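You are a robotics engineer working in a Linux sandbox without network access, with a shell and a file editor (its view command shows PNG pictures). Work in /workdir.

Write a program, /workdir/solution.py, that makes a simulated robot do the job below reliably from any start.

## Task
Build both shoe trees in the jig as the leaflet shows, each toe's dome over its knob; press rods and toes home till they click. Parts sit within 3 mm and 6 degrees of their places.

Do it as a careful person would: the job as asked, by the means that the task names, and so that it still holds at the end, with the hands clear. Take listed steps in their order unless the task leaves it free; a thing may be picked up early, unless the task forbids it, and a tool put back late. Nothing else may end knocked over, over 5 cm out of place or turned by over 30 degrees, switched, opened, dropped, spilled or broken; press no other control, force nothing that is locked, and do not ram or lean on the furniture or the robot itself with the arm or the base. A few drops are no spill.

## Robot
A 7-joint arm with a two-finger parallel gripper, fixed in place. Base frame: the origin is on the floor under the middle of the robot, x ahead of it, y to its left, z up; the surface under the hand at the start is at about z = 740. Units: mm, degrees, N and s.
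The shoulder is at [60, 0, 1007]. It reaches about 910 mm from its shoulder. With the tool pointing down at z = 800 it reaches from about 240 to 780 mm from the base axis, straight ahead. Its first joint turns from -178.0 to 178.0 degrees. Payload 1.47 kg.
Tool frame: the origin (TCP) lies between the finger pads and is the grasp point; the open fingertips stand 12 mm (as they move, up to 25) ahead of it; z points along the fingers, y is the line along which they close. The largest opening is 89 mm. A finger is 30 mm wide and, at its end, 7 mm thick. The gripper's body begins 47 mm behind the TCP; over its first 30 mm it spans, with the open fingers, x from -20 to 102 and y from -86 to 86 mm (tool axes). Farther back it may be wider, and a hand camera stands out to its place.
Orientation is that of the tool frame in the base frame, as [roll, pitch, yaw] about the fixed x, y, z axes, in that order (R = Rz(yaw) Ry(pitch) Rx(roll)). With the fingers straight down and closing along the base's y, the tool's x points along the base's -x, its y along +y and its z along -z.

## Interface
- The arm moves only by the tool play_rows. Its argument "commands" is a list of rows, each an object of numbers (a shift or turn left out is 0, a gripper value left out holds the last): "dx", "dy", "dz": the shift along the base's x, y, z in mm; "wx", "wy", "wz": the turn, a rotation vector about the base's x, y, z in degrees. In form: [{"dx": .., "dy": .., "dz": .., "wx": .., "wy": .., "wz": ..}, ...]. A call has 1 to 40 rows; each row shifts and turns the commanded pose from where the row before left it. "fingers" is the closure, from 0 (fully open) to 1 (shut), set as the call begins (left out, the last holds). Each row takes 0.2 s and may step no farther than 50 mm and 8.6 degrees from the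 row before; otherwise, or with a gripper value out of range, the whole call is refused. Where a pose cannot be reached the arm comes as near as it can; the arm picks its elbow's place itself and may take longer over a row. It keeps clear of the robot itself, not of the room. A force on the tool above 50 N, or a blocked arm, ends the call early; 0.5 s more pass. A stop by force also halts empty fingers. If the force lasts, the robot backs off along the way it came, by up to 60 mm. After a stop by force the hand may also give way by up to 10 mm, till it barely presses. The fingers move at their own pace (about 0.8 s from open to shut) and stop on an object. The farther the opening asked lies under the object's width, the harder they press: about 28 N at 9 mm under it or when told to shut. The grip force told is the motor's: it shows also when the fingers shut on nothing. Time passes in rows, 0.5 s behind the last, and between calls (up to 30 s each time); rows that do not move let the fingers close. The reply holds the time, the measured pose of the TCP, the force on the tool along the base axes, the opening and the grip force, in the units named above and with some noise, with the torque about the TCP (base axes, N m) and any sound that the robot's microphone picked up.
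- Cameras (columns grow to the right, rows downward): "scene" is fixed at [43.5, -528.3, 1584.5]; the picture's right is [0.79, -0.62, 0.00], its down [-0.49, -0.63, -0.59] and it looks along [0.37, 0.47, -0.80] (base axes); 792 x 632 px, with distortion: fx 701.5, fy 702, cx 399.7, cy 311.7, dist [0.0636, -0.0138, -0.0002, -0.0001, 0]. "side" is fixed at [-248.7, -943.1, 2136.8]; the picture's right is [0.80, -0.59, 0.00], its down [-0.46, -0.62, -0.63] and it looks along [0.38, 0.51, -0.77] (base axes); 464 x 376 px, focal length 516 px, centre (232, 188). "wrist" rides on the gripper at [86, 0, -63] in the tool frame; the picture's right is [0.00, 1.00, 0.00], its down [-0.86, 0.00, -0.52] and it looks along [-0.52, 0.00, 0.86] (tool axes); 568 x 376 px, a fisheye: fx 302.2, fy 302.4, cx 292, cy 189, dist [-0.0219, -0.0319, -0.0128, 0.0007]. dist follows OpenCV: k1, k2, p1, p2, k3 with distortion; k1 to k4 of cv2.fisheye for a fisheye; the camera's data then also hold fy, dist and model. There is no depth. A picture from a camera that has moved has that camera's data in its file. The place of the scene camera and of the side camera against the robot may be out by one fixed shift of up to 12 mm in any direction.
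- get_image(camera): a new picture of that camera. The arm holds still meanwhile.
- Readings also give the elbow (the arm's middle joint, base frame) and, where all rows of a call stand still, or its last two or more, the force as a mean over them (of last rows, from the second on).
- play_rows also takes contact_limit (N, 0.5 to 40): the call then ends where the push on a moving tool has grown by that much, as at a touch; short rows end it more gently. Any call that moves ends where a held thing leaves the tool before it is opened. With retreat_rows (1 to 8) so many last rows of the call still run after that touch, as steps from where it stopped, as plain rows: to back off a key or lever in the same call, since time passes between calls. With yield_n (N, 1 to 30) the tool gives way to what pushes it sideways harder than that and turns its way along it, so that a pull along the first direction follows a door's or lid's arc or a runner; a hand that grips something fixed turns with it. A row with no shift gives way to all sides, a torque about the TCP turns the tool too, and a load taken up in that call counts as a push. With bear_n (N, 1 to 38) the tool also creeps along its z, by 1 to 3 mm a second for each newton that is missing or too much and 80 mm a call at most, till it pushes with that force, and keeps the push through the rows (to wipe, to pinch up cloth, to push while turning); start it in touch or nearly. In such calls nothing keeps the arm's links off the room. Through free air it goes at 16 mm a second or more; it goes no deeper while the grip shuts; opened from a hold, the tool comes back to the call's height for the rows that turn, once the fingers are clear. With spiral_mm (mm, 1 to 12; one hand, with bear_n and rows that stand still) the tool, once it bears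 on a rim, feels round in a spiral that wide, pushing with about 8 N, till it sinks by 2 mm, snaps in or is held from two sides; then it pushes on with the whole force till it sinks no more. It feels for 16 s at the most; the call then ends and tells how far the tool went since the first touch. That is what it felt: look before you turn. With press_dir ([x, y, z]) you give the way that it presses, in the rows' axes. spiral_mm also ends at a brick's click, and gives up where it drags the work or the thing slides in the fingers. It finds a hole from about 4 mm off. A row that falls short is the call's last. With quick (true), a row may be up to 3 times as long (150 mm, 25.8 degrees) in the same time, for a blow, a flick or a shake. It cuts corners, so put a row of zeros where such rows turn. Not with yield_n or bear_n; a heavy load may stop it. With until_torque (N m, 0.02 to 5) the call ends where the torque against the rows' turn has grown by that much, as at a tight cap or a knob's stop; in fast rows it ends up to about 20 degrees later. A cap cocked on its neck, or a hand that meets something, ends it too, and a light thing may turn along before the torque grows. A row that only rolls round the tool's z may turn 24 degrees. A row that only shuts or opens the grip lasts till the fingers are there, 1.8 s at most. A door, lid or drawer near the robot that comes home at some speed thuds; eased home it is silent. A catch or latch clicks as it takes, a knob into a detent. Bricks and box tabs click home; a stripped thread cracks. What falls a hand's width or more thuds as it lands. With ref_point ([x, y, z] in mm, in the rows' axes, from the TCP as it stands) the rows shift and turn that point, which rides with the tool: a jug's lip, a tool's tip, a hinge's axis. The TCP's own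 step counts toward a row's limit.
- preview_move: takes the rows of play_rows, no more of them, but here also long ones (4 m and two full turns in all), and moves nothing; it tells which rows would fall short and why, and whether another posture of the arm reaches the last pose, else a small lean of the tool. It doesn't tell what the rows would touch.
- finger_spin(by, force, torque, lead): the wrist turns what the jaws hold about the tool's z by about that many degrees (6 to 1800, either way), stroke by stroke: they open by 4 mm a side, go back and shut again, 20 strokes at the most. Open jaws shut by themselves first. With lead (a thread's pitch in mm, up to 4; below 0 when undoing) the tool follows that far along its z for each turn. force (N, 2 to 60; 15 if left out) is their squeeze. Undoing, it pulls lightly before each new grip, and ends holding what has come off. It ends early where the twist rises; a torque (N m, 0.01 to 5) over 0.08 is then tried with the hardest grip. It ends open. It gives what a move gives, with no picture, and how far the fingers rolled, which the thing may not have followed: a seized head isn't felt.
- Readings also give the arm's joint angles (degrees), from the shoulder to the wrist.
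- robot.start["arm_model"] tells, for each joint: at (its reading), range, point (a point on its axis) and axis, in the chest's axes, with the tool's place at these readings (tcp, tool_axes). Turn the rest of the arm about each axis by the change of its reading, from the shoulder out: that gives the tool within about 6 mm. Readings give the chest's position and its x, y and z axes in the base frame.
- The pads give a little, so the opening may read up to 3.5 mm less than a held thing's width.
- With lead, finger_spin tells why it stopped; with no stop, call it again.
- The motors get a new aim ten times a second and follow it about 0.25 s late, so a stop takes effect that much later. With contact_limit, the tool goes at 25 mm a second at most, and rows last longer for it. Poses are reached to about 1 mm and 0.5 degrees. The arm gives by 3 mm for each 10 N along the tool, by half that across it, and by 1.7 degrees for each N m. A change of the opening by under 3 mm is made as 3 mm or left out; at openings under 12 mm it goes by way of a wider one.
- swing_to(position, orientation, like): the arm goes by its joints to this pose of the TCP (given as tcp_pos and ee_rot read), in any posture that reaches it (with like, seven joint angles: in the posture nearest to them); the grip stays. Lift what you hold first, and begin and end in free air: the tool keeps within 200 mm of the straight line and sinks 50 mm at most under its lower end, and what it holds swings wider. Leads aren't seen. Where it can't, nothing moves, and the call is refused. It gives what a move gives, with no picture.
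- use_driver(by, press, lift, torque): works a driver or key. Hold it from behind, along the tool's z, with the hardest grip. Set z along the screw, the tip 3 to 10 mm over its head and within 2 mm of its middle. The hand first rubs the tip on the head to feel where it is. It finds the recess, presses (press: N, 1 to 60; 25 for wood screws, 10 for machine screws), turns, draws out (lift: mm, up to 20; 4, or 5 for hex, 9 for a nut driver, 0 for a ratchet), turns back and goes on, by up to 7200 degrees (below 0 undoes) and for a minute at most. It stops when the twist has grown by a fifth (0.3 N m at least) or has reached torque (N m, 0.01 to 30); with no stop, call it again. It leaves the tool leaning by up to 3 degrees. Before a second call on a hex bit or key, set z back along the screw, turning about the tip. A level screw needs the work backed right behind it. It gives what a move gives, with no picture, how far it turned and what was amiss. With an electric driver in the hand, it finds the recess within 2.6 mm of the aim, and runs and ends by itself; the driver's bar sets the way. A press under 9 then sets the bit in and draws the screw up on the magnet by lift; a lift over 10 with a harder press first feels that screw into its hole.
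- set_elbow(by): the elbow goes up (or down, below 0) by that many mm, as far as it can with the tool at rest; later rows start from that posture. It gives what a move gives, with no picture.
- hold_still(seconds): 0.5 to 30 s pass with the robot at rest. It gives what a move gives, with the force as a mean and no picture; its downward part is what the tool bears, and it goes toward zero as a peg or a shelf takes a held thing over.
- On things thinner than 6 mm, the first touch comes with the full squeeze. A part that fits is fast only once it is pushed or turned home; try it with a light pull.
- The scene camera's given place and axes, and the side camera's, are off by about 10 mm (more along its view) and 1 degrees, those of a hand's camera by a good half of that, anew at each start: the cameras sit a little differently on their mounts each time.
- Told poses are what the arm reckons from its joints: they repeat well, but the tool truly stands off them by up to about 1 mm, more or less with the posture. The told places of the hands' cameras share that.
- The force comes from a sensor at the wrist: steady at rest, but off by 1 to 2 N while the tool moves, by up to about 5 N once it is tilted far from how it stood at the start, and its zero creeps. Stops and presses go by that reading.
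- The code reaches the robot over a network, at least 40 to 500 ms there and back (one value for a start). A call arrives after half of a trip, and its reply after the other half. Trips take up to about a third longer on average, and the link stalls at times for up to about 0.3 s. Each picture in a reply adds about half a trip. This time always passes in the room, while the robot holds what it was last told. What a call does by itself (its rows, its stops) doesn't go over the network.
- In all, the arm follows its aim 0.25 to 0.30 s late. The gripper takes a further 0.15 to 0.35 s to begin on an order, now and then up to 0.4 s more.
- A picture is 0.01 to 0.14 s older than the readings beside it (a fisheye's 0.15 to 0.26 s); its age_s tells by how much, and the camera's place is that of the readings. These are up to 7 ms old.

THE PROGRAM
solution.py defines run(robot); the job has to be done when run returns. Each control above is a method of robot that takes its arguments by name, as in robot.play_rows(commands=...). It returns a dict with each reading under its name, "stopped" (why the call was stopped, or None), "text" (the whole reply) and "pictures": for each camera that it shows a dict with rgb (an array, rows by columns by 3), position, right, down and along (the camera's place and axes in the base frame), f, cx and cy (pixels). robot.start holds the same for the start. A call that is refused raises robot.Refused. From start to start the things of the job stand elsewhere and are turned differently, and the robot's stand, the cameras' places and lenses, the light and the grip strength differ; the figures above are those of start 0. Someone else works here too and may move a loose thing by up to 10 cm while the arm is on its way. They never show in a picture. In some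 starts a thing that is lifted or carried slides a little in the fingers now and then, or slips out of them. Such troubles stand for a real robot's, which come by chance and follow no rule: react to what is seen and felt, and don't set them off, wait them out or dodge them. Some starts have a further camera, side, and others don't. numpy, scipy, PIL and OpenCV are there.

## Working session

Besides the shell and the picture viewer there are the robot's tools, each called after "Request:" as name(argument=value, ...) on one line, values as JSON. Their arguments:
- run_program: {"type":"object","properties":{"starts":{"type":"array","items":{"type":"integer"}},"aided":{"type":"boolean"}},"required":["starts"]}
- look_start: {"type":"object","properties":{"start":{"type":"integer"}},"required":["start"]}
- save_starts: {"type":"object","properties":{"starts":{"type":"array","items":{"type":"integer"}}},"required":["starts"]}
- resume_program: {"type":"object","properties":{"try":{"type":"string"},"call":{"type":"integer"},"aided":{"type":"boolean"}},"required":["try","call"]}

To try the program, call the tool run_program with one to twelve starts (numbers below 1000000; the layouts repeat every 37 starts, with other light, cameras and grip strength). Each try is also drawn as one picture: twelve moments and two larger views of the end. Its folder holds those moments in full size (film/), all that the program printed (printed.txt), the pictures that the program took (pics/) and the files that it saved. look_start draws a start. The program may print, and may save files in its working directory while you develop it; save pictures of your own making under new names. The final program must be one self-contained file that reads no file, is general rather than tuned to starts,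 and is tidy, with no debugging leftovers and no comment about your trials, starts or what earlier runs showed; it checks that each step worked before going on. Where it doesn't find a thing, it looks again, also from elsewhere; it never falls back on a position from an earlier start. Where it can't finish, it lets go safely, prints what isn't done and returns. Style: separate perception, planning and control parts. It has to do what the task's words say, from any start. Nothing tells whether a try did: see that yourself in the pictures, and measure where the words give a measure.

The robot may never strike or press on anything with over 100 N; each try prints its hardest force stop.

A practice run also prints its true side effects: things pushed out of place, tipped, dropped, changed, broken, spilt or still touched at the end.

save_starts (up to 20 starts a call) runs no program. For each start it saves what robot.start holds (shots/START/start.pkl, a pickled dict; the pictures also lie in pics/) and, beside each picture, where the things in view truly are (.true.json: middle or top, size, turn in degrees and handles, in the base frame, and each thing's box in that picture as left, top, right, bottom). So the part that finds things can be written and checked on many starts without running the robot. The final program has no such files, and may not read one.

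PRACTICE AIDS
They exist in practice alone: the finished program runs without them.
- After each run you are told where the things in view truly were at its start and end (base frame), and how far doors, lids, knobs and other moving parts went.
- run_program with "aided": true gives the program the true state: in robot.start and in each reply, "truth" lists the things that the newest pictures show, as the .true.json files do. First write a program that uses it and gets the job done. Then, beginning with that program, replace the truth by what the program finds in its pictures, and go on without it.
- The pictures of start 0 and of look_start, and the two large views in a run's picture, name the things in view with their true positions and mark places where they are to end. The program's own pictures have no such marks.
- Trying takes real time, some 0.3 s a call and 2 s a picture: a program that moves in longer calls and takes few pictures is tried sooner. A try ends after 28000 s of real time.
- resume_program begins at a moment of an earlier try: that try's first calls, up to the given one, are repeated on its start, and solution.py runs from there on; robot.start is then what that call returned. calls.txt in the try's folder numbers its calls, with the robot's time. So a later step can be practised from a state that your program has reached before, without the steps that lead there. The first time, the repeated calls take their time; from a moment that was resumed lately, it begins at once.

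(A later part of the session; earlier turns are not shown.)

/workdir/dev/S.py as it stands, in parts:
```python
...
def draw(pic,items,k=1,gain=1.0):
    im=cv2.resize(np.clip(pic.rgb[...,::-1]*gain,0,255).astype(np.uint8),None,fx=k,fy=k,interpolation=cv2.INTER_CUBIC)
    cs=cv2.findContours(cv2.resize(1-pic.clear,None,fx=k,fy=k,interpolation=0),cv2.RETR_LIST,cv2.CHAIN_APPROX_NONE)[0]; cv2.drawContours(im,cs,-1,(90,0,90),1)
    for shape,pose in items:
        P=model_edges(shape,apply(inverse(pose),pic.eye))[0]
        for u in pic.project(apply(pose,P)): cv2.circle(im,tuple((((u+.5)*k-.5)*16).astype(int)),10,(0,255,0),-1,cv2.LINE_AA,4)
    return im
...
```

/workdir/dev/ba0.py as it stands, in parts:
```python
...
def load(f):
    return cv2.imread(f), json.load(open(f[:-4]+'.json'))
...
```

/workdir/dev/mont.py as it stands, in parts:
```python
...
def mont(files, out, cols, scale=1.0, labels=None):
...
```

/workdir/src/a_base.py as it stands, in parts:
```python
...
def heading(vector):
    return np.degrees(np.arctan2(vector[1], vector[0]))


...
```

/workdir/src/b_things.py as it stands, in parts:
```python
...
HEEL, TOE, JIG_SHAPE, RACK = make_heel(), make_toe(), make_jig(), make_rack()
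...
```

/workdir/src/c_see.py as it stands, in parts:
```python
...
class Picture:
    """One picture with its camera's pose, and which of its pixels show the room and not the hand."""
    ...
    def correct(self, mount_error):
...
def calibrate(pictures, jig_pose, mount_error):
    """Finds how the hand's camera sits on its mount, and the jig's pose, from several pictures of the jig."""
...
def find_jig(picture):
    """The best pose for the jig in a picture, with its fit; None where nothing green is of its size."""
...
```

```bash
cd /workdir && cat src/c_see.py
```

```text
# ======================================================================================
# Perception
# ======================================================================================

MOUNT = frame(np.array([[0, -0.85604, -0.51691], [1, 0, 0], [0, -0.51691, 0.85604]]), (86.2, 0, -63.7))


def fingertip(opening):
    """How far the fingertips stand ahead of the TCP; they swing forward as they shut."""
    return float(np.interp(opening, (0, 10, 22, 45, 67, 89), (23.5, 24.0, 24.2, 22.7, 18.3, 11.5)))


class Lens:
    """Maps points in a camera's frame to pixels, and pixels to rays."""

    def __init__(self, data):
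        self.focal = np.array([data['f'], data.get('fy', data['f'])])
        self.middle = np.array([data['cx'], data['cy']])
        self.fisheye = data.get('model') == 'fisheye'
        dist = np.asarray(data.get('dist', np.zeros(5)), float)
        self.terms = np.r_[dist[3::-1], 1] if self.fisheye else np.r_[dist[4], dist[1], dist[0], 1]

    def project(self, points):
        off_axis = np.hypot(points[..., 0], points[..., 1]) + 1e-9
        r = np.minimum(np.arctan2(off_axis, points[..., 2]), 1.25)
        r = r if self.fisheye else np.tan(r)
        return points[..., :2] * (r * np.polyval(self.terms, r * r) / off_axis)[..., None] * self.focal + self.middle

    def rays(self, pixels):
        xy = (np.asarray(pixels, float) - self.middle) / self.focal
        seen = np.linalg.norm(xy, axis=-1, keepdims=True) + 1e-9
        r = seen
        for _ in range(8):
            r = np.minimum(seen / np.polyval(self.terms, r * r), 1.25)
        angle = r if self.fisheye else np.arctan(r)
        return np.concatenate([xy / seen * np.sin(angle), np.cos(angle)], -1)


class Picture:
    """One picture with its camera's pose, and which of its pixels show the room and not the hand."""

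    def __init__(self, data, tool=None, opening=None, mount_error=np.eye(4)):
        self.rgb = np.asarray(data['rgb'], np.float32)
        self.lens = Lens(data)
        axes = Rotation.from_matrix(np.array([data['right'], data['down'], data['along']]).T).as_matrix()
        self.told = frame(axes, data['position'])
        self.tool = None
        if tool is not None:
            self.tool = frame(axes @ MOUNT[:3, :3].T, tool[:3, 3])
            self.told = self.tool @ MOUNT
        self.opening = opening
        self._masks = None
        self.correct(mount_error)

    def correct(self, mount_error):
        self.pose = self.told @ mount_error
        self.eye = self.pose[:3, 3]
        self.clear = np.ones(self.rgb.shape[:2], np.uint8)
        if self.lens.fisheye:
            rows, columns = np.indices(self.clear.shape)
            self.clear[np.hypot(columns - self.lens.middle[0], rows - self.lens.middle[1]) > 283] = 0
        if self.tool is not None:
            self._hide_fingers()

    def _hide_fingers(self):
        tip, inner = fingertip(self.opening), self.opening / 2
        parts = (((inner, inner + 7), (tip - 45, tip)), ((inner, inner + 13), (tip - 45, tip - 15)),
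                 ((inner, inner + 24), (tip - 60, tip - 36)))
        for side, (ys, zs) in itertools.product((-1, 1), parts):
            corners = itertools.product((-16, 0, 16), side * np.array(ys), np.linspace(*zs, 4))
            self.hide(apply(self.tool, list(corners)))

    def hide(self, points, margin=2):
        """Takes the outline of a convex solid out of the clear pixels."""
        outline = cv2.convexHull(self.project(points).round().astype(np.int32))
        cv2.fillConvexPoly(self.clear, outline, 0)
        cv2.polylines(self.clear, [outline], True, 0, 2 * margin + 1)

    def project(self, points):
        return self.lens.project(apply(inverse(self.pose), points))

    def on_level(self, pixels, z):
        """Where the rays through these pixels meet the level plane at height z."""
        rays = self.lens.rays(pixels) @ self.pose[:3, :3].T
        return self.eye + rays * ((z - self.eye[2]) / np.minimum(rays[..., 2:], -1e-3))

    def sample(self, image, pixels, outside=0):
        columns, rows = np.moveaxis(np.rint(pixels).astype(int), -1, 0)
        inside = (columns >= 0) & (columns < image.shape[1]) & (rows >= 0) & (rows < image.shape[0])
        return np.where(inside, image[rows * inside, columns * inside], outside)

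    def shows(self, points):
        return self.sample(self.clear, self.project(points)) > 0

    def mask(self, *colours):
        if self._masks is None:
            self._masks = colour_masks(self.rgb)
        return np.any([self._masks[colour] for colour in colours], axis=0)


def colour_masks(rgb):
    """Sorts pixels by their colour against that of the blue table top, which takes out the light's tint."""
    logs = np.log(cv2.GaussianBlur(rgb, (0, 0), 0.9) + 4)
    red, blue, light = logs[..., 0] - logs[..., 1], logs[..., 2] - logs[..., 1], logs.mean(2)
    bluish = (blue - red > 0.1) & (blue > -0.02) & (red > -0.33) & (light > 3.8)
    if bluish.sum() > 500:
        bluish &= blue - red > np.percentile((blue - red)[bluish], 90) - 0.1
        red, blue, level = red - np.median(red[bluish]), blue - np.median(blue[bluish]), np.median(light[bluish])
    else:
        red, blue, level = red + 0.17, blue - 0.12, np.median(light)
    table = (np.hypot(red, blue) < 0.09) & (light > level - 0.6)
    weight = cv2.blur(table.astype(np.float32), (61, 61))
    around = (cv2.blur(light * table, (61, 61)) + 0.02 * level) / (weight + 0.02)
    ruddy = red > 0.19 - 0.55 * blue
    dark = (light < around - 0.42) & (np.hypot(red - 0.08, blue + 0.08) < 0.2)
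    return dict(table=table & ~dark, dark=dark,
                green=(red < -0.08) & (blue < -0.09) & (red + blue < -0.27),
                wood=ruddy & (red > 0.33) & (red < 0.4 - 1.1 * blue),
                beige=~ruddy & (red > 0.2) & (blue < -0.3) & (blue > -0.68),
                brass=~ruddy & (red > 0.1) & (blue <= -0.68),
                grey=~table & ~dark & (np.hypot(red - 0.15, blue + 0.15) < 0.14))


# ---- Fitting a shape to the edges in pictures ----------------------------------------

# For each cue, the weights of log red, green and blue in a measure that falls across its outline.
CUES = dict(wood=(1, -1, 0), green=(-1, 1, 0), beige=(0.6, 0.2, -0.8), brass=(0, 0.6, -0.6),
            dark=(-0.15, -0.15, -0.15), any=(0, 0, 0))


def rim_of(points, eye):
    """The corners of a convex solid that make its outline as seen from the eye, in order."""
    ahead = unit(points.mean(0) - eye)
    right = unit(np.cross(ahead, X if abs(ahead[0]) < 0.7 else Y))
    rays = points - eye
    flat = np.c_[rays @ right, rays @ np.cross(ahead, right)] / np.maximum(rays @ ahead, 1.0)[:, None]
    return points[cv2.convexHull(np.float32(flat * 1000), returnPoints=False).ravel()]


def along_loop(corners, step=None, count=None):
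    """Evenly spaced points on a closed outline, with its direction at each."""
    sides = np.roll(corners, -1, 0) - corners
    ends = np.cumsum(np.linalg.norm(sides, axis=1) + 1e-9)
    count = count or max(8, int(ends[-1] / step))
    at = (np.arange(count) + 0.5) * ends[-1] / count
    side = np.searchsorted(ends, at)
    direction = unit(sides[side])
    return corners[side] + sides[side] - direction * (ends[side] - at)[:, None], direction


def behind(points, rim, eye):
    """Which of the points lie, as seen from the eye, inside the outline given by a rim."""
    planes = unit(np.cross(rim - eye, np.roll(rim, -1, 0) - eye))
    planes *= np.sign(planes @ (rim.mean(0) - eye))[:, None]
    return (unit(points - eye) @ planes.T).min(1) > -0.006


def model_edges(shape, eye):
    """Points on the edges that show from the eye, each edge's direction, a point inside it, and its cue."""
    step = max(0.012 * distance(eye, shape.centre), 1.0)
    rims = [rim_of(points, eye) for points, _ in shape.solids]
    found = []
    for k, (solid, cue) in enumerate(shape.solids):
        points, directions = along_loop(rims[k], step)
        keep = np.ones(len(points), bool)
        for other in set(range(len(rims))) - {k}:
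            if other > 0 or shape is HEEL:
                keep &= ~behind(points, rims[other], eye)
        found.append((points[keep], directions[keep], solid.mean(0), cue))
    for marking in shape.markings:
        middle = marking.corners.mean(0)
        if unit(eye - middle) @ marking.normal > 0.3:
            found.append((*along_loop(marking.corners, step * 0.7), middle, marking.cue))
    return [np.vstack([np.broadcast_to(CUES[part[3]] if k == 3 else part[k], part[0].shape) for part in found])
            for k in range(4)]


def find_edges(picture, pixels, normals, cues, reach):
    """Looks along each normal for the edge that suits the cue: its offset in pixels, and whether there is one."""
    steps = np.arange(-reach - 3, reach + 3.01, 0.5)
    grid = (pixels[:, None] + normals[:, None] * steps[None, :, None]).astype(np.float32)
    across = (normals[:, None, ::-1] * (1, -1)).astype(np.float32)
    colours = sum(cv2.remap(picture.rgb, grid + k * across, None, cv2.INTER_LINEAR, borderMode=cv2.BORDER_REPLICATE)
                  for k in (-1, 0, 1)) / 3
    slope = np.linalg.norm(gaussian_filter1d(colours, 1.5, axis=1, order=1), axis=2)
    logs = np.log(gaussian_filter1d(colours, 1.0, axis=1) + 6)
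    change = logs[:, 2:-10] - logs[:, 10:-2]
    fall = np.where(cues.any(1)[:, None], np.einsum('nsc,nc->ns', change, cues), np.abs(change).mean(2) / 2)
    inner = slope[:, 6:-6]
    peaks = (inner >= slope[:, 5:-7]) & (inner >= slope[:, 7:-5]) & (fall > 0.05)
    merit = peaks * np.sqrt(inner) * np.minimum(fall, 0.25) * (1 - 0.5 * (steps[6:-6] / reach) ** 2)
    best, rows = merit.argmax(1) + 6, np.arange(len(pixels))
    left, top, right = slope[rows, best - 1], slope[rows, best], slope[rows, best + 1]
    offsets = steps[best] + 0.5 * np.clip(0.5 * (left - right) / (left - 2 * top + right - 1e-9), -1, 1)
    return offsets, (merit.max(1) > 0) & (picture.sample(picture.clear, pixels + normals * offsets[:, None]) > 0)


@dataclass
class Match:
    """The edges of one shape found in one picture."""
    points: np.ndarray
    pixels: np.ndarray
    normals: np.ndarray
    sought: int


def match_edges(picture, shape, in_camera, reach):
    points, directions, insides, cues = model_edges(shape, inverse(in_camera)[:3, 3])
    pixels, ahead, inside = (picture.lens.project(apply(in_camera, p)) for p in (points, points + 0.2 * directions, insides))
    normals = unit((ahead - pixels)[:, ::-1] * (1, -1))
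    normals *= np.where(np.sum(normals * (pixels - inside), 1) < 0, -1, 1)[:, None]
    seen = np.all([picture.sample(picture.clear, pixels + k * normals) > 0 for k in (-2, 0, 2)], axis=0)
    points, pixels, normals, cues = points[seen], pixels[seen], normals[seen], cues[seen]
    if not seen.any():
        return Match(points, pixels, normals, 0)
    offsets, found = find_edges(picture, pixels, normals, cues, reach)
    return Match(points[found], (pixels + normals * offsets[:, None])[found], normals[found], len(points))


@dataclass
class Fit:
    values: np.ndarray
    support: float             # the share of the edges in view that were found where they should be
    edges: int                 # how many edge points those are
    spread: np.ndarray


def fit_edges(sightings, in_cameras, spreads, reaches, start=None):
    """Finds the parameters that lay each (picture, shape) sighting on its edges.

    in_cameras(values) gives each shape's pose in its camera; spreads tells how far each value may be from 0.
    """
    spreads = np.asarray(spreads, float)
    values = np.zeros(len(spreads)) if start is None else np.array(start, float)

    def misses(at):
        return np.concatenate([np.sum((picture.lens.project(apply(pose, match.points)) - match.pixels) * match.normals, 1)
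                               for (picture, _), pose, match in zip(sightings, in_cameras(at), matches)])

    for reach in reaches:
        matches = [match_edges(picture, shape, pose, reach) for (picture, shape), pose in zip(sightings, in_cameras(values))]
        miss = misses(values)
        slopes = np.array([(misses(values + 0.01 * step) - miss) / 0.01 for step in np.eye(len(values))]).T
        step = np.zeros(len(values))
        for scale in np.geomspace(reach / 2, max(0.5, reach / 6), 5):
            weights = 1 / (1 + ((miss + slopes @ step) / scale) ** 2) / max(1.0, reach / 4) ** 2
            firmness = slopes.T @ (slopes * weights[:, None]) + np.diag(spreads ** -2.0)
            step = -np.linalg.solve(firmness, slopes.T @ (weights * miss) + values / spreads ** 2)
        values = values + step
    good = float(np.sum(1 / (1 + (misses(values) / 1.5) ** 4)))
    return Fit(values, good / max(1, sum(match.sought for match in matches)), int(good),
               np.sqrt(np.diag(np.linalg.inv(firmness))))


ON_TABLE = (30, 30, 0.3, 0.1, 0.1, 30)


def refine(pictures, shape, pose, spreads=ON_TABLE, reaches=(10, 5, 3, 2), axes=np.eye(4)):
    """Improves a pose by shifts along, and turns about, the given axes through the shape's centre."""
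    pivot = frame(axes[:3, :3], apply(pose, shape.centre))
    rest = inverse(pivot) @ pose
    to_cameras = [inverse(picture.pose) @ pivot for picture in pictures]
    fit = fit_edges([(picture, shape) for picture in pictures],
                    lambda values: [to_camera @ nudge(values) @ rest for to_camera in to_cameras], spreads, reaches)
    return pivot @ nudge(fit.values) @ rest, fit


def calibrate(pictures, jig_pose, mount_error):
    """Finds how the hand's camera sits on its mount, and the jig's pose, from several pictures of the jig."""
    known = np.r_[mount_error[:3, 3], rotation_between(np.eye(4), mount_error)]
    views = [inverse(picture.told) @ jig_pose for picture in pictures]

    def in_cameras(values):
        return [inverse(nudge(values[:6] + values[12 + 6 * k:18 + 6 * k])) @ view @ nudge(values[6:12])
                for k, view in enumerate(views)]

    spreads = np.r_[10, 10, 10, 1, 1, 1, 30, 30, 1.0, 0.05, 0.05, 10, np.tile([0.3, 0.3, 0.3, 0.04, 0.04, 0.04], len(views))]
    fit = fit_edges([(picture, JIG_SHAPE) for picture in pictures], in_cameras, spreads, (30, 20, 10, 5, 3, 2, 2),
                    np.r_[known, np.zeros(len(spreads) - 6)])
    return nudge(fit.values[:6]), jig_pose @ nudge(fit.values[6:12]), fit


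# ---- Finding things without knowing where they are -----------------------------------

def blobs(mask, smallest):
    """The connected patches of a mask, each with its holes filled, as (pixels, outline)."""
    closed = cv2.morphologyEx(mask.astype(np.uint8), cv2.MORPH_CLOSE, np.ones((3, 3), np.uint8))
    for outline in cv2.findContours(closed, cv2.RETR_EXTERNAL, cv2.CHAIN_APPROX_NONE)[0]:
        if cv2.contourArea(outline) >= smallest:
            yield cv2.drawContours(np.zeros_like(closed), [outline], -1, 1, -1)


def guesses(picture, patch, shape, rests, count):
    """The resting poses of a shape whose outlines lie best on a patch's rim."""
    unknown = picture.clear == 0
    inward = cv2.distanceTransform(patch, cv2.DIST_L2, 3)
    outward = cv2.distanceTransform(((patch == 0) & ~unknown).astype(np.uint8), cv2.DIST_L2, 3)
    inside = np.argwhere(patch)[:, ::-1]
    middle = inside.mean(0)
    stride = max(1, int(np.sqrt(len(inside)) / 14))
    seeds = inside[(inside % stride == 0).all(1)]
    size = shape.radius * picture.lens.focal[0] / distance(picture.eye, picture.on_level(middle, TABLE_Z))
    cost = np.where(unknown, 0.1, np.minimum(inward / size, 0.2) + np.minimum(2 * outward / size, 0.6))
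    found = []
    for rest in rests:
        height = apply(shape.resting(rest, 0, 0, 0), shape.centre)[2]
        spot = picture.on_level(middle, height)
        for yaw in range(0, 360 if not shape.round else 180 if rest == 'lying' else 1, 12):
            rim = rim_of(apply(shape.resting(rest, *spot[:2], yaw), shape.points), picture.eye)
            outline = along_loop(picture.project(rim), count=36)[0] - middle
            costs = picture.sample(cost, seeds[:, None] + outline, 0.15).mean(1)
            found.append((costs.min(), rest, *picture.on_level(seeds[costs.argmin()], height)[:2], yaw))
    chosen = []
    for guess in sorted(found):
        if all(other[1] != guess[1] or abs(wrap(other[4] - guess[4])) > 30 for other in chosen):
            chosen.append(guess)
    return [(guess[0], guess[1], shape.resting(*guess[1:])) for guess in chosen[:count]]


def find_jig(picture):
    """The best pose for the jig in a picture, with its fit; None where nothing green is of its size."""
    green = picture.mask('green') & (picture.clear > 0)
    near_green = cv2.dilate(green.astype(np.uint8), np.ones((7, 7), np.uint8))
    best = None
    for patch in blobs(near_green, 300):
        spots = picture.on_level(np.argwhere((patch > 0) & green)[:, ::-1], TABLE_Z + JIG['plate'])
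        middle, sides, angle = cv2.minAreaRect(np.float32(spots[:, :2]))
        if not (150 < max(sides) < 330 and 70 < min(sides) < 170):
            continue
        for yaw in angle + np.array([0, 180]) + (90 if sides[1] > sides[0] else 0):
            pose, fit = refine([picture], JIG_SHAPE, shift(*middle, TABLE_Z) @ turn(Z, yaw),
                               (30, 30, 10, 0.5, 0.5, 20), (16, 8, 4, 3, 2))
            if best is None or fit.support > best[1].support:
                best = shift(*pose[:2, 3], TABLE_Z) @ turn(Z, heading(pose[:, 0])), fit
    return best
```

```bash
cd /workdir && cat src/d_plan.py src/e_control.py dev/x1.py dev/S.py dev/build.py
```

```text
# ======================================================================================
# Planning
# ======================================================================================

class ArmModel:
    """The arm's kinematics, with the elbow kept on top."""

    def __init__(self, start):
        model = start['arm_model']
        chest = frame(np.array(start['chest axes']).T, start['chest position'])
        self.zero = np.array(model['at'])
        self.points = apply(chest, model['point'])
        self.axes = unit(np.array(model['axis']) @ chest[:3, :3].T)
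        self.tool = chest @ frame(Rotation.from_matrix(np.array(model['tool_axes']).T).as_matrix(), model['tcp'])
        self.shoulder = self.points[0]
        # Well inside the joints' ranges, and short of a stretched elbow.
        self.low, self.high = (np.array(model['range']) + (12, -12)).T
        self.low[3], self.high[3] = 36.0, 170.0
        self.low[4], self.high[4] = -125.0, 125.0

    def forward(self, joints):
        """The tool's pose, and a point on and the direction of each joint's axis."""
        rotation, offset = np.eye(3), np.zeros(3)
        points, axes = np.empty((7, 3)), np.empty((7, 3))
        for k, angle in enumerate(np.radians(joints - self.zero)):
            points[k], axes[k] = rotation @ self.points[k] + offset, rotation @ self.axes[k]
            rotation = rotation @ cv2.Rodrigues(self.axes[k] * angle)[0]
            offset = points[k] - rotation @ self.points[k]
        return frame(rotation, offset) @ self.tool, points, axes

    def _descend(self, pose, joints):
        joints = np.array(joints, float)
        joints[2] = 0.0
        for _ in range(40):
            reached, points, axes = self.forward(joints)
            error = np.r_[(pose - reached)[:3, 3] / 300, cv2.Rodrigues(pose[:3, :3] @ reached[:3, :3].T)[0].ravel()]
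            if np.abs(error).max() < 5e-4:
                joints[6] = wrap(joints[6])
                return joints if np.all((joints >= self.low) & (joints <= self.high)) else None
            slopes = np.vstack([np.cross(axes, reached[:3, 3] - points).T / 300, axes.T])
            slopes[:, 2] = 0
            step = slopes.T @ np.linalg.solve(slopes @ slopes.T + 1e-4 * np.eye(6), error)
            joints += np.degrees(step) * min(1.0, 0.5 / (np.abs(step).max() + 1e-9))
            joints[3] = max(joints[3], self.low[3] - 5)
        return None

    def solve(self, pose, near=None):
        """Joint angles that reach a pose, next to the given ones if any; None if it is out of reach."""
        wrist = apply(pose, (0, 0, -247)) - self.shoulder
        if np.linalg.norm(wrist) > 730:
            return None
        if near is not None:
            return self._descend(pose, near)
        bearing = heading(wrist)
        roll = wrap(bearing - heading(pose[:, 1]) - 90)
        for twist, bend in ((0, 60), (60, 60), (-60, 60), (0, -30)):
            joints = self._descend(pose, (bearing, 20, 0, 110, twist, bend, roll))
            if joints is not None:
                return joints
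        return None

    def strain(self, joints):
        """A cost for postures near a joint's end, a stretched elbow or a straight wrist."""
        return (max(0, abs(joints[6]) - 125) / 30 + max(0, 55 - joints[3]) / 15 + max(0, joints[3] - 155) / 15
                + max(0, 18 - abs(joints[5])) / 10 + max(0, abs(joints[4]) - 80) / 30)


def finger_balls(opening):
    """Balls (x, y, z, radius) in the tool frame that fill the fingers."""
    tip, inner = fingertip(opening), opening / 2
    balls = []
    for side in (-1, 1):
        balls += [(x, side * (inner + 3.5), tip - z, 3.5) for x in (-13, -6, 0, 6, 13) for z in (3.2, 10, 16)]
        balls += [(x, side * (inner + 6.5), tip - z, 6.5) for x in (-9, 0, 9) for z in (22, 32)]
    return np.array(balls)


def body_balls(opening):
    """Likewise for the fingers' links, the gripper's body, the camera and the wrist."""
    tip, inner = fingertip(opening), opening / 2
    balls = [(0, 0, -135, 45), (0, 0, -175, 48), (0, 0, -215, 46), (0, 0, -260, 50), (88, 0, -68, 21), (60, 0, -98, 14)]
    for side in (-1, 1):
        balls += [(x, side * (inner + 11), tip - 45, 9) for x in (-7, 7)]
        balls += [(0, side * (inner + 28), tip - 60, 13), (0, side * (inner / 2 + 40), -80, 14), (0, side * 50, -165, 14)]
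        balls += [(0, side * y, -67, 20) for y in (9, 28)] + [(0, side * 22, -100, 30)]
        balls += [(-50, side * 12, z, 19) for z in (-88, -120)]
    return np.array(balls, float)


class Obstacles:
    """Boxes above the table that the hand and what it holds keep clear of."""

    def __init__(self, things):
        boxes = [(inverse(thing.pose @ shift(*(np.add(low, high) / 2))), np.subtract(high, low) / 2)
                 for thing in things for low, high in thing.shape.boxes]
        self.to_boxes = np.array([box[0] for box in boxes])
        self.halves = np.array([box[1] for box in boxes])

    def clearance(self, pose, balls, table=True):
        centres = apply(pose, balls[:, :3])
        local = centres @ self.to_boxes[:, :3, :3].transpose(0, 2, 1) + self.to_boxes[:, None, :3, 3]
        excess = np.abs(local) - self.halves[:, None]
        gaps = (np.linalg.norm(np.maximum(excess, 0), axis=2) + np.minimum(excess.max(2), 0)).min(0)
        return ((np.minimum(gaps, centres[:, 2] - TABLE_Z) if table else gaps) - balls[:, 3]).min()


class Router:
    """Finds ways through free air."""

    def __init__(self, arm):
        self.arm = arm

    def clearance(self, joints, obstacles, balls):
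        pose, points, _ = self.arm.forward(joints)
        forearm = np.c_[np.linspace(points[4], points[3], 5), np.full(5, 55.0)]
        return min(obstacles.clearance(pose, balls), obstacles.clearance(np.eye(4), forearm))

    def raised(self, joints, height):
        """A posture with the tool turned alike but lifted to a height, drawn in as far as reach demands."""
        pose = self.arm.forward(joints)[0]
        inward = unit((self.arm.shoulder - pose[:3, 3]) * (1, 1, 0))
        for pull in (0, 20, 45, 80, 130, -40, -90):
            found = self.arm.solve(moved(pose, max(0, height - pose[2, 3]) * Z + pull * inward), joints)
            if found is not None and abs(found[6] - joints[6]) < 90:
                return found
        return joints

    def route(self, start, goal, obstacles, balls):
        """Postures along the lowest clear way from one posture to another; None if there is none."""
        ends = [min(self.clearance(joints, obstacles, balls), 25) - 2 for joints in (start, goal)]
        places = [self.arm.forward(joints)[0][:3, 3] for joints in (start, goal)]
        for height in (0, 860, 900, 940, 980, 1030, 1080, 1140, 1200):
            stations = [start, self.raised(start, height), self.raised(goal, height), goal] if height else [start, goal]
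            way = np.vstack([np.linspace(a, b, 2 + int(np.abs(a - b).max() / 1.5)) for a, b in zip(stations, stations[1:])])
            for joints in way:
                place = self.arm.forward(joints)[0][:3, 3]
                needed = min(22, *(end + distance(place, at) / 10 for end, at in zip(ends, places)))
                if self.clearance(joints, obstacles, balls) < needed:
                    break
            else:
                return way
        return None


def tool_down(yaw, lean=0.0):
    """The tool pointing down with its camera towards the yaw, and leaning its fingers that way by so much."""
    return turn(Z, yaw) @ turn(Y, -lean) @ turn(X, 180)


def looking_at(target, yaw, lean, range_):
    """The tool's pose that has a point in the middle of the hand camera's picture."""
    tool = tool_down(yaw, lean)
    return moved(tool, target - apply(tool @ MOUNT, (0, 0, range_)))


# ======================================================================================
# Control
# ======================================================================================

class Trouble(Exception):
    """A step did not go as planned."""


class Hand:
    """Moves the robot and keeps its latest readings."""

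    def __init__(self, robot):
        self.robot = robot
        self.mount_error = np.eye(4)
        self._read(robot.start)

    def _read(self, reply):
        self.reply = reply
        self.pose = frame(Rotation.from_euler('xyz', reply['ee_rot'], degrees=True).as_matrix(), reply['tcp_pos'])
        self.joints = np.array(reply['joint angles'])
        self.opening = reply['gripper_width']
        return reply

    def rows(self, steps, **options):
        """Plays steps (shift and rotation vector each), in as many calls as it takes; tells why it stopped."""
        rows = [dict(zip(('dx', 'dy', 'dz', 'wx', 'wy', 'wz'), map(float, step))) for step in steps]
        for first in range(0, len(rows), 40):
            if self._read(self.robot.play_rows(commands=rows[first:first + 40], **options))['stopped']:
                break
        return self.reply['stopped']

    def follow(self, poses, stride=40.0, **options):
        """Goes along closely spaced poses from where the tool stands, easing in and out."""
        def step(a, b):
            return np.r_[(b - a)[:3, 3], rotation_between(a, b)]

        poses = [self.pose, *poses]
        steps = [step(a, b) for a, b in zip(poses, poses[1:])]
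        effort = np.cumsum([0] + [max(np.linalg.norm(s[:3]) / stride, np.linalg.norm(s[3:]) / 7.5) + 1e-6 for s in steps])
        pace = np.ones(int(np.ceil(effort[-1])) + 1)
        pace[[0, -1]] = 0.5
        stations = [self.pose]
        for at in np.cumsum(pace) / pace.sum() * effort[-1]:
            k = min(np.searchsorted(effort, at), len(steps)) - 1
            part = steps[k] * (at - effort[k]) / (effort[k + 1] - effort[k])
            stations.append(moved(turned_about(poses[k], poses[k][:3, 3], part[3:]), part[:3]))
        return self.rows([step(a, b) for a, b in zip(stations, stations[1:])] + [np.zeros(6)], **options)

    def line(self, pose, stride=20.0, **options):
        return self.follow([pose], stride, **options)

    def settle(self, pose, within=0.3):
        """Takes out what is left between the tool and the pose that it was sent to."""
        for _ in range(3):
            if distance(pose[:3, 3], self.pose[:3, 3]) < within and np.linalg.norm(rotation_between(self.pose, pose)) < 0.2:
                break
            self.line(pose)

    def set_opening(self, opening):
        self.rows([np.zeros(6)] * 3, fingers=float(np.clip(1 - opening / 88.8, 0, 1)))

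    def swing(self, pose, joints):
        angles = Rotation.from_matrix(pose[:3, :3]).as_euler('xyz', degrees=True)
        self._read(self.robot.swing_to(position=pose[:3, 3].tolist(), orientation=angles.tolist(), like=joints.tolist()))

    def picture(self):
        data = self.robot.get_image(camera='wrist')['pictures']['wrist']
        return Picture(data, self.pose, self.opening, self.mount_error)
import pickle
def run(robot):
    hand=Hand(robot); arm=ArmModel(robot.start); router=Router(arm)
    jig=find_jig(Picture(robot.start['pictures']['scene']))[0]
    obs=Obstacles([Thing(JIG_SHAPE,jig)])
    hand.line(moved(hand.pose,(0,0,1130-hand.pose[2,3])),40)
    away=heading(-jig[:,1]); c=jig[:3,3]+25*Z
    P=looking_at(c,away,25,400); hand.swing(P,arm.solve(P))
    log=[]
    def go(P):
        q=arm.solve(P)
        if q is None: print('no ik'); return
        way=router.route(hand.joints,q,obs,np.vstack([finger_balls(89),body_balls(89)]))
        t=hand.reply['t']; s=hand.follow([arm.forward(j)[0] for j in way[1:-1]]+[P])
        print(s,round(hand.reply['t']-t,1),(hand.pose-P)[:3,3].round(1),rotation_between(P,hand.pose).round(2),q.round(),hand.joints)
        if len(log)<2:
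            for i in range(2):
                hand.rows([np.zeros(6)]); print('   zero',(hand.pose-P)[:3,3].round(1),rotation_between(P,hand.pose).round(2))
            for i in range(2):
                hand.line(P); print('   fix',(hand.pose-P)[:3,3].round(1),rotation_between(P,hand.pose).round(2))
        d=robot.get_image(camera='wrist')['pictures']['wrist']; log.append((d,hand.pose,hand.opening))
    for yaw,lean,r in ((0,25,400),(-140,0,230),(-80,0,230),(0,25,210),(0,0,230),(80,0,230),(140,0,230),(140,-20,230)):
        go(looking_at(c,away+yaw,lean,r))
    for x in (-400,-200,0,200,400):
        go(looking_at(apply(jig,(x,20,0)),away,25,400))
    pickle.dump(log,open('log.pkl','wb'))
import sys,glob,json,pickle,time; sys.path.insert(0,'/workdir/dev')
import build
open('/workdir/dev/_sol.py','w').write(build.source())
from _sol import *
import _sol
from mont import mont
from truth import truth,start
np.set_printoptions(suppress=True,precision=2,linewidth=200)
def draw(pic,items,k=1,gain=1.0):
    im=cv2.resize(np.clip(pic.rgb[...,::-1]*gain,0,255).astype(np.uint8),None,fx=k,fy=k,interpolation=cv2.INTER_CUBIC)
    cs=cv2.findContours(cv2.resize(1-pic.clear,None,fx=k,fy=k,interpolation=0),cv2.RETR_LIST,cv2.CHAIN_APPROX_NONE)[0]; cv2.drawContours(im,cs,-1,(90,0,90),1)
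    for shape,pose in items:
        P=model_edges(shape,apply(inverse(pose),pic.eye))[0]
        for u in pic.project(apply(pose,P)): cv2.circle(im,tuple((((u+.5)*k-.5)*16).astype(int)),10,(0,255,0),-1,cv2.LINE_AA,4)
    return im
def tool_of(r): return frame(Rotation.from_euler('xyz',r['ee_rot'],degrees=True).as_matrix(),r['tcp_pos'])
import glob,sys
def source(extra=None,parts=None):
    s=''.join(open(f).read() for f in sorted(glob.glob('/workdir/src/?_*.py')) if parts is None or f.split('/')[-1][0] in parts)
    return s+('\n\n'+open(extra).read() if extra else '')
if __name__=='__main__':
    open('/workdir/solution.py','w').write(source(sys.argv[1] if len(sys.argv)>1 else None))
```

View /workdir/start0/pics/000_scene.png

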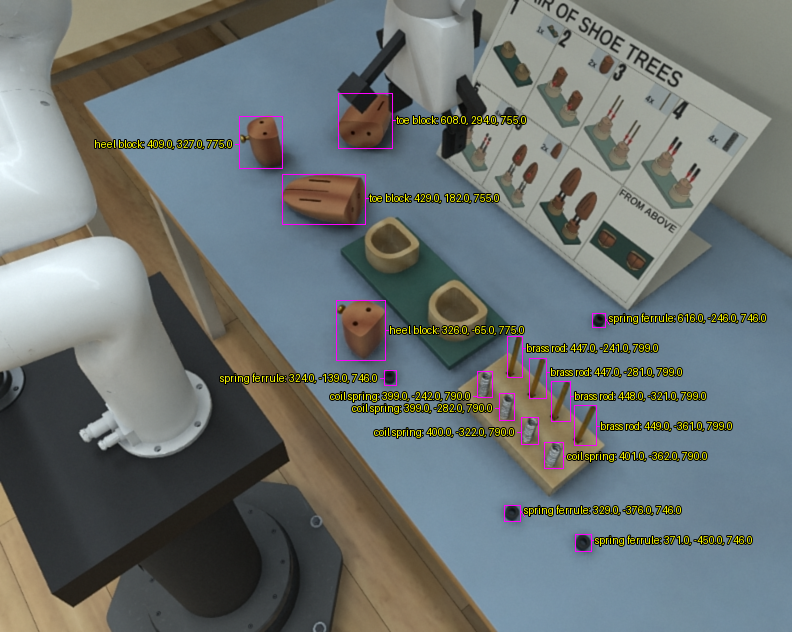

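```bash
cd /workdir && cat dev/truth.py dev/mont.py && ls out && python3 -c "
import json
d=json.load(open('shots/1/pics/'+sorted([f for f in __import__('os').listdir('shots/1/pics') if 'true' in f])[0]))
print(json.dumps(d)[:3000])
"; nproc; free -g
```

```text
import json, glob, pickle, numpy as np
def truth(s):
    T={}
    for f in glob.glob(f'/workdir/shots/{s}/pics/*.true.json'):
        for t in json.load(open(f))['things']:
            T[(t['name'],tuple(t['centre']))]=t
    return sorted(T.values(),key=lambda t:(t['name'],t['centre'][1]))
def start(s): return pickle.load(open(f'/workdir/shots/{s}/start.pkl','rb'))
if __name__=='__main__':
  for s in range(37):
    T=truth(s); d=start(s)
    g=lambda n:[t for t in T if t['name']==n]
    print(s,'tcp',np.round(d['tcp_pos']).astype(int).tolist(),'z',g('heel block')[0]['foot_top_z'][0],'H',[(int(t['centre'][0]),int(t['centre'][1]),int(t['yaw'])) for t in g('heel block')],'T',[(int(t['centre'][0]),int(t['centre'][1]),int(t['yaw'])) for t in g('toe block')],'F',[(int(t['centre'][0]),int(t['centre'][1])) for t in g('spring ferrule')],'R',[(int(t['centre'][0]),int(t['centre'][1]),int(t['yaw'])) for t in g('brass rod')[:1]], len(T))
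  print({(t['name'],tuple(t['size']),t['tilt']) for s in range(37) for t in truth(s)})
import sys, cv2, numpy as np
def mont(files, out, cols, scale=1.0, labels=None):
    ims=[cv2.imread(f) if isinstance(f,str) else f for f in files]
    ims=[cv2.resize(i,None,fx=scale,fy=scale,interpolation=cv2.INTER_AREA if scale<1 else cv2.INTER_CUBIC) for i in ims]
    h=max(i.shape[0] for i in ims); w=max(i.shape[1] for i in ims)
    rows=(len(ims)+cols-1)//cols
    M=np.zeros((rows*h,cols*w,3),np.uint8)
    for k,i in enumerate(ims):
        r,c=divmod(k,cols); M[r*h:r*h+i.shape[0],c*w:c*w+i.shape[1]]=i
        if labels: cv2.putText(M,str(labels[k]),(c*w+3,r*h+14),0,0.5,(0,255,255),1)
    cv2.imwrite(out,M)
if __name__=='__main__':
    mont(sys.argv[4:],sys.argv[1],int(sys.argv[2]),float(sys.argv[3]),[f.split('/')[-1][:-4] for f in sys.argv[4:]])
fit1.pkl
m1.png
m2.png
m3.png
{"time_s": 0.0, "things": [{"name": "heel block", "centre": [541.0, 117.0, 775.0], "size": [54.0, 60.0, 70.0], "yaw": 173.0, "tilt": 0, "foot_top_z": [740.0, 810.0], "box": [312, 277, 346, 325]}, {"name": "coil spring", "centre": [633.0, -269.0, 790.0], "size": [14.0, 14.0, 45.0], "yaw": 88.0, "tilt": 0, "foot_top_z": [768.0, 813.0], "box": [413, 431, 424, 462]}, {"name": "spring ferrule", "centre": [555.0, -146.0, 746.0], "size": [16.0, 16.0, 12.0], "yaw": 156.0, "tilt": 0, "foot_top_z": [740.0, 752.0], "box": [347, 410, 358, 422]}, {"name": "coil spring", "centre": [632.0, -309.0, 790.0], "size": [14.0, 14.0, 45.0], "yaw": 88.0, "tilt": 0, "foot_top_z": [768.0, 813.0], "box": [417, 453, 428, 484]}, {"name": "spring ferrule", "centre": [643.0, -211.0, 746.0], "size": [16.0, 16.0, 12.0], "yaw": -139.0, "tilt": 0, "foot_top_z": [740.0, 752.0]}, {"name": "heel block", "centre": [576.0, 284.0, 775.0], "size": [54.0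, 60.0, 70.0], "yaw": -168.0, "tilt": 0, "foot_top_z": [740.0, 810.0], "box": [329, 228, 360, 273]}, {"name": "coil spring", "centre": [631.0, -349.0, 790.0], "size": [14.0, 14.0, 45.0], "yaw": 88.0, "tilt": 0, "foot_top_z": [768.0, 813.0], "box": [421, 476, 432, 508]}, {"name": "spring ferrule", "centre": [552.0, -321.0, 746.0], "size": [16.0, 16.0, 12.0], "yaw": -114.0, "tilt": 0, "foot_top_z": [740.0, 752.0], "box": [356, 499, 369, 514]}, {"name": "coil spring", "centre": [630.0, -389.0, 790.0], "size": [14.0, 14.0, 45.0], "yaw": 88.0, "tilt": 0, "foot_top_z": [768.0, 813.0], "box": [425, 500, 437, 533]}, {"name": "spring ferrule", "centre": [579.0, -391.0, 746.0], "size": [16.0, 16.0, 12.0], "yaw": 67.0, "tilt": 0, "foot_top_z": [740.0, 752.0], "box": [383, 540, 396, 556]}, {"name": "brass rod", "centre": [681.0, -270.0, 799.0], "size": [7.0, 7.0, 109.0], "yaw": 88.0, "tilt": 0, "foot_top_z": [745.0, 854.0], "box": [451, 407, 459, 459]}, {"name": "brass rod", "centre": [680.0, -310.0, 799.0], "size": [7.0, 7.0, 109.0], "yaw": 88.0, "tilt": 0, "foot_top_z": [745.0, 854.0], "box": [456, 428, 464, 481]}, {"name": "toe block", "centre": [773.0, 370.0, 755.0], "size": [78.0, 47.0, 126.0], "yaw": -157.0, "tilt": 103, "foot_top_z": [713.0, 796.0], "box": [415, 211, 472, 249]}, {"name": "brass rod", "centre": [679.0, -350.0, 799.0], "size": [7.0, 7.0, 109.0], "yaw": 88.0, "tilt": 0, "foot_top_z": [745.0, 854.0], "box": [460, 451, 469, 505]}, {"name": "brass rod", "centre": [678.0, -390.0, 799.0], "size": [7.0, 7.0, 109.0], "yaw": 88.0, "tilt": 0, "foot_top_z": [745.0, 854.0], "box": [466, 475, 475, 529]}, {"name": "toe block", "centre": [764.0, 110.0, 755.0], "size": [78.0, 47.0, 126.0], "yaw": -6.0, "tilt": 103, "foot_top_z": [713.0, 796.0], "box": [437, 266, 483, 327]}]}
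2
               total        used        free      shared  buff/cache   available
Mem:               3           0           3           0           0           3
Swap:              0           0           0
```

```bash
cd /workdir && cat > dev/t_cal.py <<'E'
import sys; sys.path.insert(0,'dev')
from S import *
for s in (1,2,5):
    log=pickle.load(open(f'runs/007_start{s}/log.pkl','rb'))
    pics=[Picture(*l) for l in log]
    jig,f=find_jig(pics[0])
    t=time.time()
    me,jp,fit=calibrate(pics[:8],jig,np.eye(4))
    print(s,round(time.time()-t,2),fit.values[:6],fit.spread[:6],jp[:3,3],heading(jp[:,0]),fit.support)
    print(fit.values[12:].reshape(-1,6))
    for p in pics: p.correct(me)
    if s==1: mont([draw(p,[(JIG_SHAPE,jp)]) for p in pics[:8]],'out/m1.png',3)
E
python3 dev/t_cal.py
```

```text
1 0.49 [-2.67  6.55  4.89 -0.4   0.32  0.26] [0.38 0.37 0.48 0.05 0.09 0.17] [649.35 -50.13 741.17] 89.65157173153924 0.9099202269162187
[[ 0.06 -0.02  0.29  0.    0.01  0.01]
 [ 0.26 -0.08 -0.2   0.01  0.02  0.01]
 [-0.05 -0.02  0.24  0.01 -0.   -0.03]
 [-0.24 -0.03  0.19  0.01 -0.02  0.  ]
 [-0.01  0.04 -0.53 -0.01 -0.01  0.01]
 [ 0.25  0.08  0.13  0.    0.02  0.  ]
 [-0.06  0.19 -0.03 -0.02 -0.01 -0.01]
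 [-0.22 -0.15 -0.08 -0.   -0.01 -0.  ]]
2 0.49 [ 3.64 -5.08  1.58  0.07  0.28 -0.16] [0.41 0.36 0.49 0.05 0.09 0.17] [353.61 424.33 742.15] 134.71799847909804 0.9164789421815466
[[ 0.12  0.03  0.11 -0.01  0.01  0.  ]
 [-0.19 -0.16  0.16  0.02 -0.02 -0.  ]
 [ 0.01  0.19  0.11 -0.    0.02 -0.  ]
 [-0.15  0.12  0.16 -0.03 -0.02  0.01]
 [ 0.11  0.   -0.62  0.01 -0.    0.01]
 [ 0.    0.12  0.17 -0.01 -0.02  0.  ]
 [ 0.1  -0.01 -0.03  0.01  0.01 -0.  ]
 [-0.01 -0.3  -0.07  0.02  0.01 -0.01]]
5 0.49 [ 0.31 -1.15  9.15  0.38 -0.01  0.61] [0.38 0.36 0.48 0.05 0.09 0.16] [388.78 317.59 741.97] 134.7717392211496 0.9146595261171513
[[ 0.11 -0.08  0.27  0.01  0.01 -0.01]
 [-0.1   0.12 -0.28 -0.01 -0.    0.01]
 [-0.01  0.06  0.37 -0.01 -0.01 -0.01]
 [ 0.03  0.2   0.1  -0.   -0.    0.  ]
 [-0.06 -0.22 -0.51  0.01 -0.01  0.  ]
 [ 0.03  0.04  0.51  0.   -0.    0.01]
 [ 0.14  0.01 -0.27  0.    0.01  0.01]
 [-0.14 -0.12 -0.19 -0.01  0.   -0.01]]
```

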